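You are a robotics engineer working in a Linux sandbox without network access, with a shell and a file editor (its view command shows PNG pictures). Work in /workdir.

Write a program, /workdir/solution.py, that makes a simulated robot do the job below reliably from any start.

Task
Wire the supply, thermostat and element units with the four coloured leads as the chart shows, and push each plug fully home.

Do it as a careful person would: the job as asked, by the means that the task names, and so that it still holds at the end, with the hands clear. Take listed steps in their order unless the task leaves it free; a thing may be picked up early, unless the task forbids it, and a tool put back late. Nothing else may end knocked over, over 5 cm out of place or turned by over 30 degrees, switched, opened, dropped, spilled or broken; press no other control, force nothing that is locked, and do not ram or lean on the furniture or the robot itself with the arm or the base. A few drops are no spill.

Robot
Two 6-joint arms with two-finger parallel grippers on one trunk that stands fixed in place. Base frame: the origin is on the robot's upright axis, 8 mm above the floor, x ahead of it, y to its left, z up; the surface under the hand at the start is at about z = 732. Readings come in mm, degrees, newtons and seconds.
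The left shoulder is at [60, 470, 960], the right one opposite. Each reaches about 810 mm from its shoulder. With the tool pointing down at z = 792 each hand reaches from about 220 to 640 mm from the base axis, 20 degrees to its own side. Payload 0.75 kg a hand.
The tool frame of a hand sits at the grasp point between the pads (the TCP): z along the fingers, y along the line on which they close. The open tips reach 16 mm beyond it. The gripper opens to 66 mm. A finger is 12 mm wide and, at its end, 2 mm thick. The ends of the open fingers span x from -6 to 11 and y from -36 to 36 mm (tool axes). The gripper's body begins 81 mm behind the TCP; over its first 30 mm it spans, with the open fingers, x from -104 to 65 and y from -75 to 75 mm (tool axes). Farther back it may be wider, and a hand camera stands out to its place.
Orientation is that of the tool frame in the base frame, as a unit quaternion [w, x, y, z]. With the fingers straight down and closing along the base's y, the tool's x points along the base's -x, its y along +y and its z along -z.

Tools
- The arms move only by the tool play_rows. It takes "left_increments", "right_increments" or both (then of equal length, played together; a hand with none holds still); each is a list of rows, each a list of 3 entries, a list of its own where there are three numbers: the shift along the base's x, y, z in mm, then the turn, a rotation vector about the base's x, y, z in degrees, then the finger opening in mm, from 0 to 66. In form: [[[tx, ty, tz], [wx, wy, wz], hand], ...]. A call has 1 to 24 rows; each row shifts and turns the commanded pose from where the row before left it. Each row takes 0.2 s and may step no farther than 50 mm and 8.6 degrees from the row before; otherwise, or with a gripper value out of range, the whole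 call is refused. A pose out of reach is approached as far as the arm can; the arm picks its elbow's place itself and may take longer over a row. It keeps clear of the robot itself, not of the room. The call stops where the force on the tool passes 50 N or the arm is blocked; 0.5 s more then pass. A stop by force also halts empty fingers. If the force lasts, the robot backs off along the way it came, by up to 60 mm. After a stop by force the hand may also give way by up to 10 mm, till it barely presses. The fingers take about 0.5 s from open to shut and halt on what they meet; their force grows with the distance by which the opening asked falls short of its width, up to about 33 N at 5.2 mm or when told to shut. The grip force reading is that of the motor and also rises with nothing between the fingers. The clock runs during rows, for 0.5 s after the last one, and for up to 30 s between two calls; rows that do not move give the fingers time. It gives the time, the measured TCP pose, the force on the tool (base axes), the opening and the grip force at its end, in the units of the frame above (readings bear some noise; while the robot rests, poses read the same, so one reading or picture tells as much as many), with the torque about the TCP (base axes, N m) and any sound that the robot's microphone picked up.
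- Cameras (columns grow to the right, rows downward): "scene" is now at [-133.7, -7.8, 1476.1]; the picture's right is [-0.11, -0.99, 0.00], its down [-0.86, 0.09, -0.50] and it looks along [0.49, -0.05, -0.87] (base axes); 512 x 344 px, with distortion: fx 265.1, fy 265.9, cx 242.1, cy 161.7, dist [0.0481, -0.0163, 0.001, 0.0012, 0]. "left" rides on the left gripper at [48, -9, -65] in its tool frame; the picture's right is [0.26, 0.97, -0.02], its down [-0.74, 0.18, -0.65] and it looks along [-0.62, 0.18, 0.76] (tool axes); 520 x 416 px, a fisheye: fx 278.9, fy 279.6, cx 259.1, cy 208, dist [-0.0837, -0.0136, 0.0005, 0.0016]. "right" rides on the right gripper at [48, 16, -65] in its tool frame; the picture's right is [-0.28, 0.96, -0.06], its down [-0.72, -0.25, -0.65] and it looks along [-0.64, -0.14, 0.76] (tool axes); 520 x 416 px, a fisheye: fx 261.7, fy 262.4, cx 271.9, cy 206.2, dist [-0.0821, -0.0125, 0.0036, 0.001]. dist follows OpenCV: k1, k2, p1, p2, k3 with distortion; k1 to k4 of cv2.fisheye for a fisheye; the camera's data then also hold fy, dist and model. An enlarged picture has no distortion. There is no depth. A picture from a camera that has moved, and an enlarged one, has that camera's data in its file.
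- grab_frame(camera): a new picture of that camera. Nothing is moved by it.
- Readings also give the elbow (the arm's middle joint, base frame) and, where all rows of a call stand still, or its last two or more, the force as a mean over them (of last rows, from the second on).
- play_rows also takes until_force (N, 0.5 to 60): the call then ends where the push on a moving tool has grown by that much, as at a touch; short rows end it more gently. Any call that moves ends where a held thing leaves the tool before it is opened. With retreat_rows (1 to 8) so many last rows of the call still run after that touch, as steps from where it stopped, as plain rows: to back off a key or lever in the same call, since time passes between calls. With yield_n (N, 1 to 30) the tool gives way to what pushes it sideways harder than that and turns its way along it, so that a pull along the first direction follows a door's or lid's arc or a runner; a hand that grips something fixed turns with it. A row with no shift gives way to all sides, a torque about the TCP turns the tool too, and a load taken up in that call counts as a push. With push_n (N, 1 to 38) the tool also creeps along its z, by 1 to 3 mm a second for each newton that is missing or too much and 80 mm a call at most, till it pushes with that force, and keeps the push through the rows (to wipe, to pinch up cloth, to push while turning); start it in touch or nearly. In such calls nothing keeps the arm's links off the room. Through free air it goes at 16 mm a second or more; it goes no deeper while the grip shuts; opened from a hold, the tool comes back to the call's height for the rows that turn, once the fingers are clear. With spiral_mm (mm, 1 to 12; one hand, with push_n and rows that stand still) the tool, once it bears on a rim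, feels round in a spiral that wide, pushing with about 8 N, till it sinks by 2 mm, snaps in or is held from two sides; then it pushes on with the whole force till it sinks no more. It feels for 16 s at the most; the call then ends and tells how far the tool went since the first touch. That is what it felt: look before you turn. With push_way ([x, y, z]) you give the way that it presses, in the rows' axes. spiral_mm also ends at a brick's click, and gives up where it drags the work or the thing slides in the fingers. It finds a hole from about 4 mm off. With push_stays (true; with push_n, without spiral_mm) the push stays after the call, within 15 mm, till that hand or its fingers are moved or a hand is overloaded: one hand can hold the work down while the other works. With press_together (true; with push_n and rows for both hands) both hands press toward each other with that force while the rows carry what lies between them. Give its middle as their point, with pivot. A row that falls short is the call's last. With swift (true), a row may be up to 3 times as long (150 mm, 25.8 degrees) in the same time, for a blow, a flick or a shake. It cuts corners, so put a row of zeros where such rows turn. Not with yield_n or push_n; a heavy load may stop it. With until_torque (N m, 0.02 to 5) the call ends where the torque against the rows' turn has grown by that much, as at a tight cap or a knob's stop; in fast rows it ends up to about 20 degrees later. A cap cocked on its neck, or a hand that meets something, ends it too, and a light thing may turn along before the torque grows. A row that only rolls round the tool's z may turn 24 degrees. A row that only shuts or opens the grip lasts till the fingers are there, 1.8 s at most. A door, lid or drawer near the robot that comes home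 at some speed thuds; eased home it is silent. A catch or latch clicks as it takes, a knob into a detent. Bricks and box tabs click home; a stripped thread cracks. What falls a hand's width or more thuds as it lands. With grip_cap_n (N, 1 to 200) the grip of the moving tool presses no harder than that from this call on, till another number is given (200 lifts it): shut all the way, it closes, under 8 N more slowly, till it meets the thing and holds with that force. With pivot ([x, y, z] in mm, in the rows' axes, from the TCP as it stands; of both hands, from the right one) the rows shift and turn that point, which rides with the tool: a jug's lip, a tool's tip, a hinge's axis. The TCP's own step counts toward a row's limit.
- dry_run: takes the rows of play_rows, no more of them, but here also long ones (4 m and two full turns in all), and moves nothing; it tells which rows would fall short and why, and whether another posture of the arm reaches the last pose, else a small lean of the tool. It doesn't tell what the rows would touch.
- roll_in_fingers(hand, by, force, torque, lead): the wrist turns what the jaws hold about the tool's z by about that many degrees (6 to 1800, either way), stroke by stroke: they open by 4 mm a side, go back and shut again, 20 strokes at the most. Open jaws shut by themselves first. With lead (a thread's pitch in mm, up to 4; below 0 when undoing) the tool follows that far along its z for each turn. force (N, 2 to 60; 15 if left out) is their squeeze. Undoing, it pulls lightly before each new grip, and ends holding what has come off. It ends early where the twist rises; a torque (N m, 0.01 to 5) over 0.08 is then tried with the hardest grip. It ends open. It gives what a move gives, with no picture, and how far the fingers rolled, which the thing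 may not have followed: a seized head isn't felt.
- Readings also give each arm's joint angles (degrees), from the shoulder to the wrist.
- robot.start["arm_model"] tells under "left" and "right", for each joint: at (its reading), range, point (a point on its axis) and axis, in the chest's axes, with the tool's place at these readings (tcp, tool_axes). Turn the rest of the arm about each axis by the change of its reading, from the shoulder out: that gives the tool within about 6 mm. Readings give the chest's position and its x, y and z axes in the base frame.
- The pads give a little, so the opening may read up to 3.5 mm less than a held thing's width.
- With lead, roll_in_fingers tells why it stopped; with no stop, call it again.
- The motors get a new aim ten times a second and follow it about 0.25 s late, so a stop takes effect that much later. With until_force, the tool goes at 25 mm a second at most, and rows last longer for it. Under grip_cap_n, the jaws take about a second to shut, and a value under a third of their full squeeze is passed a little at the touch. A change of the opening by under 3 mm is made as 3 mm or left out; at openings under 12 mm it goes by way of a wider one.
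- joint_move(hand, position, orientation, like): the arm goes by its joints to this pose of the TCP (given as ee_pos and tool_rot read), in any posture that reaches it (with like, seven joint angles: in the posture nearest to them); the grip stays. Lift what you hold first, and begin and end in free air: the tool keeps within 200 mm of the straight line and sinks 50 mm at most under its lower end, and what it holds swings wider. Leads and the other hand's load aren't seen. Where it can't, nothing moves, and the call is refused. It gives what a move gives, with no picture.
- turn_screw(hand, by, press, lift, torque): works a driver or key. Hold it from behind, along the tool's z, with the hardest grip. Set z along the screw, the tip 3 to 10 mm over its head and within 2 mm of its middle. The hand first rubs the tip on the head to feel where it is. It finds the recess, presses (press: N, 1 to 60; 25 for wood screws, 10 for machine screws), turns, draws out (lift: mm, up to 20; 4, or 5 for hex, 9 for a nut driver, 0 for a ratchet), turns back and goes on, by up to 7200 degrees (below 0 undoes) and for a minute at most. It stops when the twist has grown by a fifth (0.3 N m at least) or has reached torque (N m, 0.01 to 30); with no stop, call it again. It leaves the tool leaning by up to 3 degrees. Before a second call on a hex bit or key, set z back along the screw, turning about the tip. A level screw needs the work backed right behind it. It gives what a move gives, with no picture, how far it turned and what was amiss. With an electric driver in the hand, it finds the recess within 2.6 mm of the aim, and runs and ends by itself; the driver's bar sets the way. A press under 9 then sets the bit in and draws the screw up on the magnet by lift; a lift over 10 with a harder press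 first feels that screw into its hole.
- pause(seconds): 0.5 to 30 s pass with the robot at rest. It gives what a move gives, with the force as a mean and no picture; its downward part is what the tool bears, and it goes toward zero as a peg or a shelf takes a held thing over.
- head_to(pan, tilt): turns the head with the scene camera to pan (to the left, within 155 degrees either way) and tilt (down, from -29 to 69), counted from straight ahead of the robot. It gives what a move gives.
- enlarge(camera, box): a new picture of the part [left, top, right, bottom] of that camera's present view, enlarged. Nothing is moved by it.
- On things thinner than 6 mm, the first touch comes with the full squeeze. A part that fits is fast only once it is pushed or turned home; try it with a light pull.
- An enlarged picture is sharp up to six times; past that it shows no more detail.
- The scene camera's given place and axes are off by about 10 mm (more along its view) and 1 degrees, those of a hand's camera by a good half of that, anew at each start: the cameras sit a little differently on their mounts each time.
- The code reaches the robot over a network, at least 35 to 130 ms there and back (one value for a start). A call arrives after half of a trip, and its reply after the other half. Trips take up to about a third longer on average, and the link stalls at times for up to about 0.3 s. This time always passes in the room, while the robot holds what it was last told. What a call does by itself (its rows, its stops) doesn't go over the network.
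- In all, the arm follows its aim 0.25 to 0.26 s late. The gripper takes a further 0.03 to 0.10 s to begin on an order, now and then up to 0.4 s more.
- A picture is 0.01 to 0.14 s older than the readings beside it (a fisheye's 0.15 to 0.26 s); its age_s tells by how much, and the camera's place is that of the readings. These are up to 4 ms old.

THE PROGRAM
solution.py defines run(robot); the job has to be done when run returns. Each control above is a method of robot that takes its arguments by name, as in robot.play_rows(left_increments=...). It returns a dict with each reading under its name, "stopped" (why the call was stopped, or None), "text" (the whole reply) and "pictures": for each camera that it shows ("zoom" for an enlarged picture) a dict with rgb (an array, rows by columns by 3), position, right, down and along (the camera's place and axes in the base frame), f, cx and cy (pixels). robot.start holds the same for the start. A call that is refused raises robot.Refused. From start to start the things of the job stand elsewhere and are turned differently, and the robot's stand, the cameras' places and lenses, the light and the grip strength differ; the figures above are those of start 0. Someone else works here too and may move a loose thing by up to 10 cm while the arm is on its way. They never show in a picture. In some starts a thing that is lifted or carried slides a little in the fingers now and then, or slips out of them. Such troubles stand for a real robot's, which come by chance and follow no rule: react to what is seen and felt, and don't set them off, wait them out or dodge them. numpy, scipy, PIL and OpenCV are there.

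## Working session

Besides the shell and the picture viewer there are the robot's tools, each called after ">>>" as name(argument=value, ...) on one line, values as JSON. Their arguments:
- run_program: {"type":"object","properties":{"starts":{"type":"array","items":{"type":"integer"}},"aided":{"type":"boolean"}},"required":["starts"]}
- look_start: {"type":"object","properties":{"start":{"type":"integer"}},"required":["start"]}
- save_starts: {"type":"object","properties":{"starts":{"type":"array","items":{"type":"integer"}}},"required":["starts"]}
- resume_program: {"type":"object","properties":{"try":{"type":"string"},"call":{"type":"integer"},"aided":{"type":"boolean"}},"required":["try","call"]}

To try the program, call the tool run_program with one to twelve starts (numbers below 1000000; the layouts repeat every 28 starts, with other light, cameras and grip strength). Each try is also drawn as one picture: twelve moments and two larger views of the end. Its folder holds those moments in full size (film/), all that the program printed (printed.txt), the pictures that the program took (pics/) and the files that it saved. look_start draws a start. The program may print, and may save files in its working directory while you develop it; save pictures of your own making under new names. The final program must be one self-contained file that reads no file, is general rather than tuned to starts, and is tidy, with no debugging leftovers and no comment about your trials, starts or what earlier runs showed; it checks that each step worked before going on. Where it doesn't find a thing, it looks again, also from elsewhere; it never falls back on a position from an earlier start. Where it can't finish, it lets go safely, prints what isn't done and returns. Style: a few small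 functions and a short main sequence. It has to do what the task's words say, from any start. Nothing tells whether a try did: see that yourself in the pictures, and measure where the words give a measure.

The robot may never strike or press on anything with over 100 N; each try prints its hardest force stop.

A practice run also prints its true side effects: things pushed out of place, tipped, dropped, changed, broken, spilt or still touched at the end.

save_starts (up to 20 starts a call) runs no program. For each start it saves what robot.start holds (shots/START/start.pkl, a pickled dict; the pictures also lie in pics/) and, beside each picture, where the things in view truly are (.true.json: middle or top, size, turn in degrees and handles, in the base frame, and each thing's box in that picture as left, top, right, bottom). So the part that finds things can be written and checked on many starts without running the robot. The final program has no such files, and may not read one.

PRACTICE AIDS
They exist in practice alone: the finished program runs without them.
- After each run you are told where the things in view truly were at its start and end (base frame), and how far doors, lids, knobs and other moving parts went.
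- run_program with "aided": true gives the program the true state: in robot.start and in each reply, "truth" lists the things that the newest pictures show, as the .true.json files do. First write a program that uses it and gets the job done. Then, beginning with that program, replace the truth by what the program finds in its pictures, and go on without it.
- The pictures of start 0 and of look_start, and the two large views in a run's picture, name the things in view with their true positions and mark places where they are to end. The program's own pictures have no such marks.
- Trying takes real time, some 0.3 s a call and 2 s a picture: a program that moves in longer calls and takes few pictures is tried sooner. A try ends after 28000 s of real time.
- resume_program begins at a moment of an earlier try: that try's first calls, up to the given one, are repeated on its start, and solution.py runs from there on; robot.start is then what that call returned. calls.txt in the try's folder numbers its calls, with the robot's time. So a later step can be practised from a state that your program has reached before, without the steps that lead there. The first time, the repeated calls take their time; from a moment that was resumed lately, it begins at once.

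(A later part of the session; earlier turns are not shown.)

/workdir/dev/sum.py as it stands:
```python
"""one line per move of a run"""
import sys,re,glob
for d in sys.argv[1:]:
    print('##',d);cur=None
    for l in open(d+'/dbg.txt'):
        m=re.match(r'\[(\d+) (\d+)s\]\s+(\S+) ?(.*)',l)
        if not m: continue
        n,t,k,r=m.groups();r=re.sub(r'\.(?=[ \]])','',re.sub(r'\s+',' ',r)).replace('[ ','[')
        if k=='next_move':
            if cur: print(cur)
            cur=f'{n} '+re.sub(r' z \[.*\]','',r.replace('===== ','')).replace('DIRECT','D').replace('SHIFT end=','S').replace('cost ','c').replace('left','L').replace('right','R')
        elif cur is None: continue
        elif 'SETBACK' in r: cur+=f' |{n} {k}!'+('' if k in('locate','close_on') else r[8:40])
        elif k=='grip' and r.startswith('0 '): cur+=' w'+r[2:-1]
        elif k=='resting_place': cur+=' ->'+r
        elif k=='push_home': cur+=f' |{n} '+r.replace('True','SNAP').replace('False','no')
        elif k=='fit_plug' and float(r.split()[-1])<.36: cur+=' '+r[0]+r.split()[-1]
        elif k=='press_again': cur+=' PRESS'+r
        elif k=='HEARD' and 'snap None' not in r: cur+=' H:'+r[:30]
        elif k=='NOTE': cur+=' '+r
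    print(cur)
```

>>> run_program(starts=[28,29,30,31,32,33,34,35,40,46])

```text
start 28: the program ran to its end; ended at 572 s after 547 calls; force stops 0; side effects: none; picture: runs/037_start28/film.png
truly, at the start (base frame, mm): blue lead middle [295.0, 120.0, 735.0]; blue plug middle [251.0, 346.0, 739.0], turned -69.0 degrees; blue plug middle [243.0, -114.0, 739.0], turned -120.0 degrees; red lead middle [439.0, 188.0, 736.0]; red plug middle [435.0, 353.0, 739.0], turned -47.0 degrees; red plug middle [477.0, 29.0, 739.0], turned -157.0 degrees; green lead middle [355.0, 32.0, 735.0]; green plug middle [360.0, 267.0, 739.0], turned -63.0 degrees; green plug middle [291.0, -189.0, 739.0], turned -71.0 degrees; brown lead middle [415.0, -74.0, 737.0]; brown plug middle [394.0, 94.0, 739.0], turned -80.0 degrees; brown plug middle [538.0, -222.0, 739.0], turned -31.0 degrees; wiring chart middle [731.0, 56.0, 866.0], turned -85.0 degrees
truly, at the end (base frame, mm): blue lead middle [453.0, 40.0, 779.0]; blue plug middle [493.0, 227.0, 777.0], turned -82.0 degrees; blue plug middle [513.0, -102.0, 777.0], turned 93.0 degrees; red lead middle [430.0, 6.0, 753.0]; red plug middle [505.0, 38.0, 777.0], turned -87.0 degrees; red plug middle [511.0, -57.0, 777.0], turned 94.0 degrees; green lead middle [429.0, -5.0, 755.0]; green plug middle [496.0, 183.0, 777.0], turned 10.0 degrees; green plug middle [516.0, -147.0, 777.0], turned 132.0 degrees; brown lead middle [409.0, 153.0, 758.0]; brown plug middle [491.0, 272.0, 777.0], turned 73.0 degrees; brown plug middle [502.0, 87.0, 777.0], turned -178.0 degrees
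All eight plugs are home.

start 29: the program ran to its end; ended at 681 s after 606 calls; force stops 0; side effects: none; picture: runs/037_start29/film.png
truly, at the start (base frame, mm): blue lead middle [228.0, -90.0, 744.0]; blue plug middle [219.0, 131.0, 748.0], turned -62.0 degrees; blue plug middle [248.0, -327.0, 748.0], turned -138.0 degrees; red lead middle [276.0, 18.0, 745.0]; red plug middle [300.0, 169.0, 748.0], turned -121.0 degrees; red plug middle [329.0, -132.0, 748.0], turned -143.0 degrees; green lead middle [453.0, 1.0, 745.0]; green plug middle [475.0, 238.0, 748.0], turned -112.0 degrees; green plug middle [434.0, -220.0, 748.0], turned -49.0 degrees; brown lead middle [405.0, -153.0, 744.0]; brown plug middle [448.0, 37.0, 748.0], turned -97.0 degrees; brown plug middle [362.0, -343.0, 748.0], turned -94.0 degrees
truly, at the end (base frame, mm): blue lead middle [431.0, -36.0, 783.0]; blue plug middle [493.0, 111.0, 783.0], turned 88.0 degrees; blue plug middle [479.0, -218.0, 783.0], turned 84.0 degrees; red lead middle [392.0, -125.0, 769.0]; red plug middle [485.0, -77.0, 783.0], turned -81.0 degrees; red plug middle [480.0, -177.0, 783.0], turned 142.0 degrees; green lead middle [389.0, -86.0, 758.0]; green plug middle [491.0, 69.0, 783.0], turned -29.0 degrees; green plug middle [477.0, -260.0, 783.0], turned 159.0 degrees; brown lead middle [416.0, 91.0, 766.0]; brown plug middle [495.0, 153.0, 783.0], turned 86.0 degrees; brown plug middle [487.0, -30.0, 783.0], turned 87.0 degrees; burnt heating element middle [676.0, 513.0, 986.0], turned -92.0 degrees
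All eight plugs are home.

start 30: the program ran to its end; ended at 682 s after 643 calls; force stops 0; side effects: none; picture: runs/037_start30/film.png
truly, at the start (base frame, mm): blue lead middle [241.0, 7.0, 737.0]; blue plug middle [291.0, 228.0, 741.0], turned -62.0 degrees; blue plug middle [240.0, -239.0, 741.0], turned 157.0 degrees; red lead middle [291.0, 30.0, 737.0]; red plug middle [314.0, 194.0, 741.0], turned 14.0 degrees; red plug middle [286.0, -133.0, 741.0], turned -132.0 degrees; green lead middle [351.0, 60.0, 737.0]; green plug middle [421.0, 295.0, 741.0], turned 80.0 degrees; green plug middle [297.0, -175.0, 741.0], turned -57.0 degrees; brown lead middle [408.0, -90.0, 737.0]; brown plug middle [474.0, 85.0, 741.0], turned -141.0 degrees; brown plug middle [398.0, -280.0, 741.0], turned 4.0 degrees; wiring chart middle [739.0, -68.0, 875.0], turned -97.0 degrees
truly, at the end (base frame, mm): blue lead middle [388.0, -23.0, 758.0]; blue plug middle [491.0, 145.0, 778.0], turned -91.0 degrees; blue plug middle [482.0, -185.0, 779.0], turned -76.0 degrees; red lead middle [393.0, -83.0, 765.0]; red plug middle [486.0, -45.0, 778.0], turned -98.0 degrees; red plug middle [483.0, -141.0, 778.0], turned -98.0 degrees; green lead middle [391.0, -68.0, 752.0]; green plug middle [489.0, 100.0, 778.0], turned 52.0 degrees; green plug middle [481.0, -230.0, 778.0], turned -102.0 degrees; brown lead middle [394.0, 94.0, 758.0]; brown plug middle [492.0, 189.0, 778.0], turned -105.0 degrees; brown plug middle [487.0, 4.0, 778.0], turned 85.0 degrees
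Trying again: the fingers did not close on what they should.
All eight plugs are home.

start 31: the program ran to its end; ended at 527 s after 458 calls; force stops 0; side effects: none; picture: runs/037_start31/film.png
truly, at the start (base frame, mm): blue lead middle [258.0, 64.0, 753.0]; blue plug middle [296.0, 293.0, 757.0], turned -66.0 degrees; blue plug middle [252.0, -174.0, 757.0], turned -101.0 degrees; red lead middle [413.0, 125.0, 754.0]; red plug middle [407.0, 291.0, 757.0], turned -145.0 degrees; red plug middle [430.0, -40.0, 757.0], turned -80.0 degrees; green lead middle [341.0, 14.0, 753.0]; green plug middle [362.0, 248.0, 757.0], turned -61.0 degrees; green plug middle [300.0, -217.0, 757.0], turned -130.0 degrees; brown lead middle [397.0, -8.0, 753.0]; brown plug middle [442.0, 171.0, 757.0], turned -106.0 degrees; brown plug middle [385.0, -175.0, 757.0], turned -12.0 degrees
truly, at the end (base frame, mm): blue lead middle [389.0, 25.0, 771.0]; blue plug middle [502.0, 178.0, 793.0], turned -126.0 degrees; blue plug middle [470.0, -150.0, 793.0], turned 123.0 degrees; red lead middle [399.0, -37.0, 770.0]; red plug middle [483.0, -10.0, 793.0], turned -106.0 degrees; red plug middle [474.0, -107.0, 793.0], turned 85.0 degrees; green lead middle [385.0, -22.0, 769.0]; green plug middle [498.0, 135.0, 793.0], turned -50.0 degrees; green plug middle [465.0, -193.0, 793.0], turned -173.0 degrees; brown lead middle [421.0, 105.0, 773.0]; brown plug middle [507.0, 222.0, 793.0], turned 65.0 degrees; brown plug middle [488.0, 38.0, 793.0], turned 179.0 degrees
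All eight plugs are home.

start 32: the program ran to its end; ended at 573 s after 533 calls; force stops 0; side effects: none; picture: runs/037_start32/film.png
truly, at the start (base frame, mm): blue lead middle [325.0, -34.0, 743.0]; blue plug middle [277.0, 199.0, 745.0], turned -157.0 degrees; blue plug middle [291.0, -256.0, 745.0], turned -122.0 degrees; red lead middle [391.0, -72.0, 741.0]; red plug middle [357.0, 63.0, 745.0], turned 13.0 degrees; red plug middle [341.0, -210.0, 745.0], turned -172.0 degrees; green lead middle [423.0, -1.0, 741.0]; green plug middle [350.0, 234.0, 745.0], turned 6.0 degrees; green plug middle [496.0, -235.0, 745.0], turned -83.0 degrees; brown lead middle [516.0, 62.0, 741.0]; brown plug middle [466.0, 238.0, 745.0], turned -79.0 degrees; brown plug middle [484.0, -125.0, 745.0], turned -83.0 degrees
truly, at the end (base frame, mm): blue lead middle [440.0, -39.0, 760.0]; blue plug middle [532.0, 131.0, 781.0], turned -88.0 degrees; blue plug middle [543.0, -199.0, 781.0], turned -117.0 degrees; red lead middle [468.0, -77.0, 767.0]; red plug middle [538.0, -58.0, 781.0], turned 90.0 degrees; red plug middle [542.0, -156.0, 781.0], turned 110.0 degrees; green lead middle [443.0, -81.0, 757.0]; green plug middle [533.0, 88.0, 781.0], turned 70.0 degrees; green plug middle [545.0, -242.0, 781.0], turned -95.0 degrees; brown lead middle [441.0, 73.0, 757.0]; brown plug middle [529.0, 174.0, 781.0], turned 72.0 degrees; brown plug middle [537.0, -10.0, 781.0], turned -92.0 degrees
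All eight plugs are home.

start 33: the program ran to its end; ended at 537 s after 509 calls; force stops 0; side effects: none; picture: runs/037_start33/film.png
truly, at the start (base frame, mm): blue lead middle [228.0, 48.0, 735.0]; blue plug middle [296.0, 270.0, 739.0], turned -127.0 degrees; blue plug middle [237.0, -194.0, 739.0], turned 1.0 degrees; red lead middle [325.0, 138.0, 737.0]; red plug middle [362.0, 296.0, 739.0], turned -68.0 degrees; red plug middle [244.0, -5.0, 739.0], turned 166.0 degrees; green lead middle [301.0, -27.0, 735.0]; green plug middle [340.0, 216.0, 739.0], turned 55.0 degrees; green plug middle [263.0, -271.0, 739.0], turned -122.0 degrees; brown lead middle [355.0, 17.0, 735.0]; brown plug middle [444.0, 184.0, 739.0], turned 171.0 degrees; brown plug middle [308.0, -167.0, 739.0], turned -92.0 degrees
truly, at the end (base frame, mm): blue lead middle [394.0, -10.0, 754.0]; blue plug middle [490.0, 160.0, 776.0], turned 41.0 degrees; blue plug middle [487.0, -170.0, 776.0], turned 136.0 degrees; red lead middle [421.0, -105.0, 765.0]; red plug middle [489.0, -29.0, 776.0], turned -89.0 degrees; red plug middle [487.0, -126.0, 776.0], turned 171.0 degrees; green lead middle [392.0, -49.0, 751.0]; green plug middle [490.0, 116.0, 776.0], turned -1.0 degrees; green plug middle [487.0, -214.0, 776.0], turned -177.0 degrees; brown lead middle [396.0, 115.0, 753.0]; brown plug middle [491.0, 204.0, 776.0], turned 63.0 degrees; brown plug middle [489.0, 19.0, 776.0], turned 92.0 degrees
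All eight plugs are home.

start 34: the program ran to its end; ended at 534 s after 524 calls; force stops 0; side effects: none; picture: runs/037_start34/film.png
truly, at the start (base frame, mm): blue lead middle [321.0, 37.0, 752.0]; blue plug middle [319.0, 275.0, 755.0], turned -59.0 degrees; blue plug middle [252.0, -194.0, 755.0], turned -86.0 degrees; red lead middle [362.0, 25.0, 752.0]; red plug middle [360.0, 188.0, 755.0], turned -110.0 degrees; red plug middle [332.0, -136.0, 755.0], turned -76.0 degrees; green lead middle [424.0, 10.0, 752.0]; green plug middle [517.0, 218.0, 755.0], turned -127.0 degrees; green plug middle [329.0, -195.0, 755.0], turned -82.0 degrees; brown lead middle [437.0, 64.0, 752.0]; brown plug middle [402.0, 253.0, 755.0], turned -56.0 degrees; brown plug middle [454.0, -125.0, 755.0], turned -69.0 degrees
truly, at the end (base frame, mm): blue lead middle [447.0, 26.0, 769.0]; blue plug middle [547.0, 188.0, 791.0], turned -46.0 degrees; blue plug middle [540.0, -141.0, 791.0], turned -114.0 degrees; red lead middle [452.0, -44.0, 779.0]; red plug middle [543.0, 0.0, 791.0], turned -93.0 degrees; red plug middle [541.0, -100.0, 791.0], turned 153.0 degrees; green lead middle [447.0, -18.0, 767.0]; green plug middle [546.0, 146.0, 791.0], turned -28.0 degrees; green plug middle [539.0, -184.0, 791.0], turned -97.0 degrees; brown lead middle [451.0, 139.0, 769.0]; brown plug middle [548.0, 230.0, 791.0], turned 13.0 degrees; brown plug middle [544.0, 47.0, 791.0], turned 90.0 degrees
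All eight plugs are home.

start 35: the program ran to its end; ended at 1757 s after 1875 calls; force stops 0; side effects: none; picture: runs/037_start35/film.png
truly, at the start (base frame, mm): blue lead middle [219.0, 18.0, 746.0]; blue plug middle [235.0, 249.0, 750.0], turned -74.0 degrees; blue plug middle [234.0, -223.0, 750.0], turned -30.0 degrees; red lead middle [288.0, 54.0, 747.0]; red plug middle [246.0, 211.0, 750.0], turned -111.0 degrees; red plug middle [286.0, -110.0, 750.0], turned -98.0 degrees; green lead middle [394.0, -36.0, 746.0]; green plug middle [292.0, 161.0, 750.0], turned -93.0 degrees; green plug middle [391.0, -277.0, 750.0], turned -163.0 degrees; brown lead middle [446.0, -20.0, 746.0]; brown plug middle [448.0, 169.0, 750.0], turned -136.0 degrees; brown plug middle [419.0, -206.0, 750.0], turned -69.0 degrees
truly, at the end (base frame, mm): blue lead middle [384.0, -7.0, 763.0]; blue plug middle [484.0, 160.0, 786.0], turned 40.0 degrees; blue plug middle [479.0, -170.0, 786.0], turned 160.0 degrees; red lead middle [390.0, -74.0, 774.0]; red plug middle [481.0, -29.0, 786.0], turned 92.0 degrees; red plug middle [479.0, -128.0, 786.0], turned 161.0 degrees; green lead middle [385.0, -47.0, 762.0]; green plug middle [484.0, 117.0, 786.0], turned 29.0 degrees; green plug middle [478.0, -213.0, 786.0], turned -129.0 degrees; brown lead middle [391.0, 117.0, 764.0]; brown plug middle [485.0, 202.0, 786.0], turned 74.0 degrees; brown plug middle [482.0, 18.0, 786.0], turned 143.0 degrees
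All eight plugs are home.

start 40: the program ran to its end; ended at 551 s after 531 calls; force stops 0; side effects: none; picture: runs/037_start40/film.png
truly, at the start (base frame, mm): blue lead middle [316.0, -99.0, 753.0]; blue plug middle [285.0, 138.0, 754.0], turned -93.0 degrees; blue plug middle [306.0, -330.0, 755.0], turned -118.0 degrees; red lead middle [311.0, -65.0, 752.0]; red plug middle [335.0, 99.0, 754.0], turned 73.0 degrees; red plug middle [277.0, -227.0, 754.0], turned -136.0 degrees; green lead middle [351.0, -49.0, 750.0]; green plug middle [386.0, 185.0, 754.0], turned -67.0 degrees; green plug middle [351.0, -288.0, 754.0], turned 148.0 degrees; brown lead middle [389.0, -27.0, 750.0]; brown plug middle [406.0, 166.0, 754.0], turned -104.0 degrees; brown plug middle [433.0, -210.0, 754.0], turned -85.0 degrees; wiring chart middle [747.0, -60.0, 889.0], turned -94.0 degrees
truly, at the end (base frame, mm): blue lead middle [414.0, -76.0, 769.0]; blue plug middle [520.0, 85.0, 791.0], turned 36.0 degrees; blue plug middle [504.0, -244.0, 791.0], turned 16.0 degrees; red lead middle [417.0, -145.0, 778.0]; red plug middle [511.0, -104.0, 791.0], turned -108.0 degrees; red plug middle [505.0, -201.0, 791.0], turned 104.0 degrees; green lead middle [413.0, -118.0, 767.0]; green plug middle [518.0, 41.0, 791.0], turned -92.0 degrees; green plug middle [502.0, -288.0, 791.0], turned 174.0 degrees; brown lead middle [421.0, 39.0, 768.0]; brown plug middle [522.0, 128.0, 791.0], turned 40.0 degrees; brown plug middle [513.0, -56.0, 791.0], turned 128.0 degrees
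All eight plugs are home.

start 46: the program ran to its end; ended at 630 s after 522 calls; force stops 0; side effects: none; picture: runs/037_start46/film.png
truly, at the start (base frame, mm): blue lead middle [236.0, -64.0, 738.0]; blue plug middle [198.0, 157.0, 743.0], turned 88.0 degrees; blue plug middle [255.0, -276.0, 743.0], turned -49.0 degrees; red lead middle [360.0, 39.0, 741.0]; red plug middle [334.0, 182.0, 743.0], turned -131.0 degrees; red plug middle [295.0, -103.0, 743.0], turned -109.0 degrees; green lead middle [307.0, 50.0, 739.0]; green plug middle [252.0, 289.0, 743.0], turned 17.0 degrees; green plug middle [362.0, -190.0, 743.0], turned -77.0 degrees; brown lead middle [444.0, 44.0, 739.0]; brown plug middle [377.0, 210.0, 743.0], turned -66.0 degrees; brown plug middle [381.0, -124.0, 743.0], turned -93.0 degrees
truly, at the end (base frame, mm): blue lead middle [438.0, 47.0, 782.0]; blue plug middle [479.0, 192.0, 779.0], turned 94.0 degrees; blue plug middle [500.0, -137.0, 780.0], turned 98.0 degrees; red lead middle [408.0, -67.0, 766.0]; red plug middle [491.0, 4.0, 779.0], turned 91.0 degrees; red plug middle [497.0, -94.0, 779.0], turned 94.0 degrees; green lead middle [398.0, -20.0, 755.0]; green plug middle [482.0, 149.0, 780.0], turned 4.0 degrees; green plug middle [503.0, -180.0, 779.0], turned 124.0 degrees; brown lead middle [388.0, 135.0, 755.0]; brown plug middle [476.0, 235.0, 779.0], turned -45.0 degrees; brown plug middle [488.0, 51.0, 779.0], turned -171.0 degrees
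Trying again: stopped in row 4 (right hand): the held thing left the tool; the commanded pose is now the measured one.
All eight plugs are home.
```

```bash
cd /workdir; python3 dev/sum.py runs/037_start35 | sed -E 's/\|[0-9]+ no \[[^]]*\]/n/g' | cut -c1-200; python3 dev/sum.py runs/037_start{29,30,46} | sed -E 's/\|[0-9]+ no \[[^]]*\]/n/g; s/\|[0-9]+ SNAP \[[^]]*\]/OK/' | grep -vE 'D \[.*\] c[0-9]+ w[0-9.]+ (n )?OK$' | cut -c1-160
```

```text
## runs/037_start35
79 brown 0 L D [455 165 751 100] c400 w12.3 |115 SNAP [0.95 -3.42 0.22]
123 brown 3 L D [439 -70 751 -55] c7 w12.0 n ->[374 -39 751 -61]
164 brown 3 L D [372 -29 751 -55] c8 w12.0 n n n n n n n n n n n n n n n n n ->[355 41 751 -61]
432 brown 3 L D [348 46 751 -35] c8 w12.0 n n n n n n n n n n n n n n n n n ->[416 140 751 -31]
699 brown 3 L D [409 146 751 0] c8 w12.0 |734 SNAP [-0.51 -3.56 1.98]
743 green 7 R D [401 -264 751 -95] c478 w12.0 |778 SNAP [0.01 0.73 -0.42]
788 green 2 L D [305 171 751 115] c16 w12.0 n n n n n n n n n n n n n n n n n ->[416 140 751 59]
1057 green 2 L D [419 145 751 60] c0 w12.0 n n ->[416 140 751 59]
1113 green 2 L D [415 140 751 60] c110 w12.0 n n n n n n |1231 SNAP [-1.98 -3.17 1.87]
1241 red 5 R D [296 -99 751 -90] c602 w12.0 |1276 SNAP [-0.24 0.93 -1.07]
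1286 red 4 R D [288 94 751 110] c8 w12.0 |1322 SNAP [-0.11 1.5 0.24]
1332 blue 6 R D [243 -213 751 -100] c651 w12.0 |1367 SNAP [0.27 1.04 -0.69]
1377 blue 1 L D [241 204 751 95] c36 w12.3 n n n n n n n n n n n n n n n n n ->[296 161 751 89]
1647 blue 1 L D [293 167 751 75] c0 w12.0 n n n n n n n n n n n n n |1867 SNAP [-1.68 -3.71 1.72]
## runs/037_start29
128 green 2 L S38 [467 119 745 82] c209 w2.9 ->[394 81 745 58]
190 brown 0 L D [443 33 745 75] c415 w13.8 w13.7 OK
244 brown 3 L S194? [367 36 745 -98] c256 w2.3 ->[415 153 745 -98]
422 blue 6 R S38 [250 -281 745 -92] c858 w2.6 ->[320 -266 745 -92]
446 blue 6 R D [304 -296 745 -125] c609 w13.1 w12.2 n n OK
527 blue 1 R S38? [252 -197 745 179] c187 w1.7
555 blue 1 L D [232 -150 745 -120] c23 w12.7 w12.6 OK
## runs/037_start30
164 brown 0 L S50 [460 26 743 50] c533 w2.9 ->[373 96 743 28]
187 brown 0 L D [418 124 743 35] c425 w13.0 ->[379 181 743 28]
214 brown 0 L D [374 186 743 25] c471 w12.8 ->[397 120 743 28]
242 brown 0 L D [392 127 743 5] c460 w12.5 ->[336 82 743 -2]
269 brown 0 L D [328 88 743 -20] c454 w16.5 w16.3
298 brown 3 R D [393 -123 743 -20] c505 w15.6 w12.8 OK
494 blue 1 L D [284 222 743 30] c666 w14.3 w13.9 OK
548 blue 6 R S98 [245 -127 743 -103] c231 w0.0 ->[272 -56 743 -101]
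572 blue 6 R S38 [240 -187 743 -89] c256 w2.6 ->[308 -199 743 -92]
## runs/037_start46
247 red 5 L D [309 -101 738 -120] c575 w12.2 OK s0.35
293 red 4 R S62 [361 74 738 93] c190 w2.9 ->[318 12 738 93] H:None stopped in row 4 (right h |305 carry!stopped in row 4 (right hand): t s0.35
314 red 4 R S170 [390 -28 738 125] c269 w2.4 ->[387 -142 738 97] s0.35
337 red 4 R S110 [370 -92 738 76] c264 w2.2 ->[408 -161 738 100] s0.35
361 red 4 R D [362 -39 738 100] c39 w12.2 OK s0.35
454 blue 1 R S38? [257 -142 738 180] c187 w1.2 s0.35
482 blue 1 L D [295 -107 738 -110] c0 w12.2 OK s0.34
```

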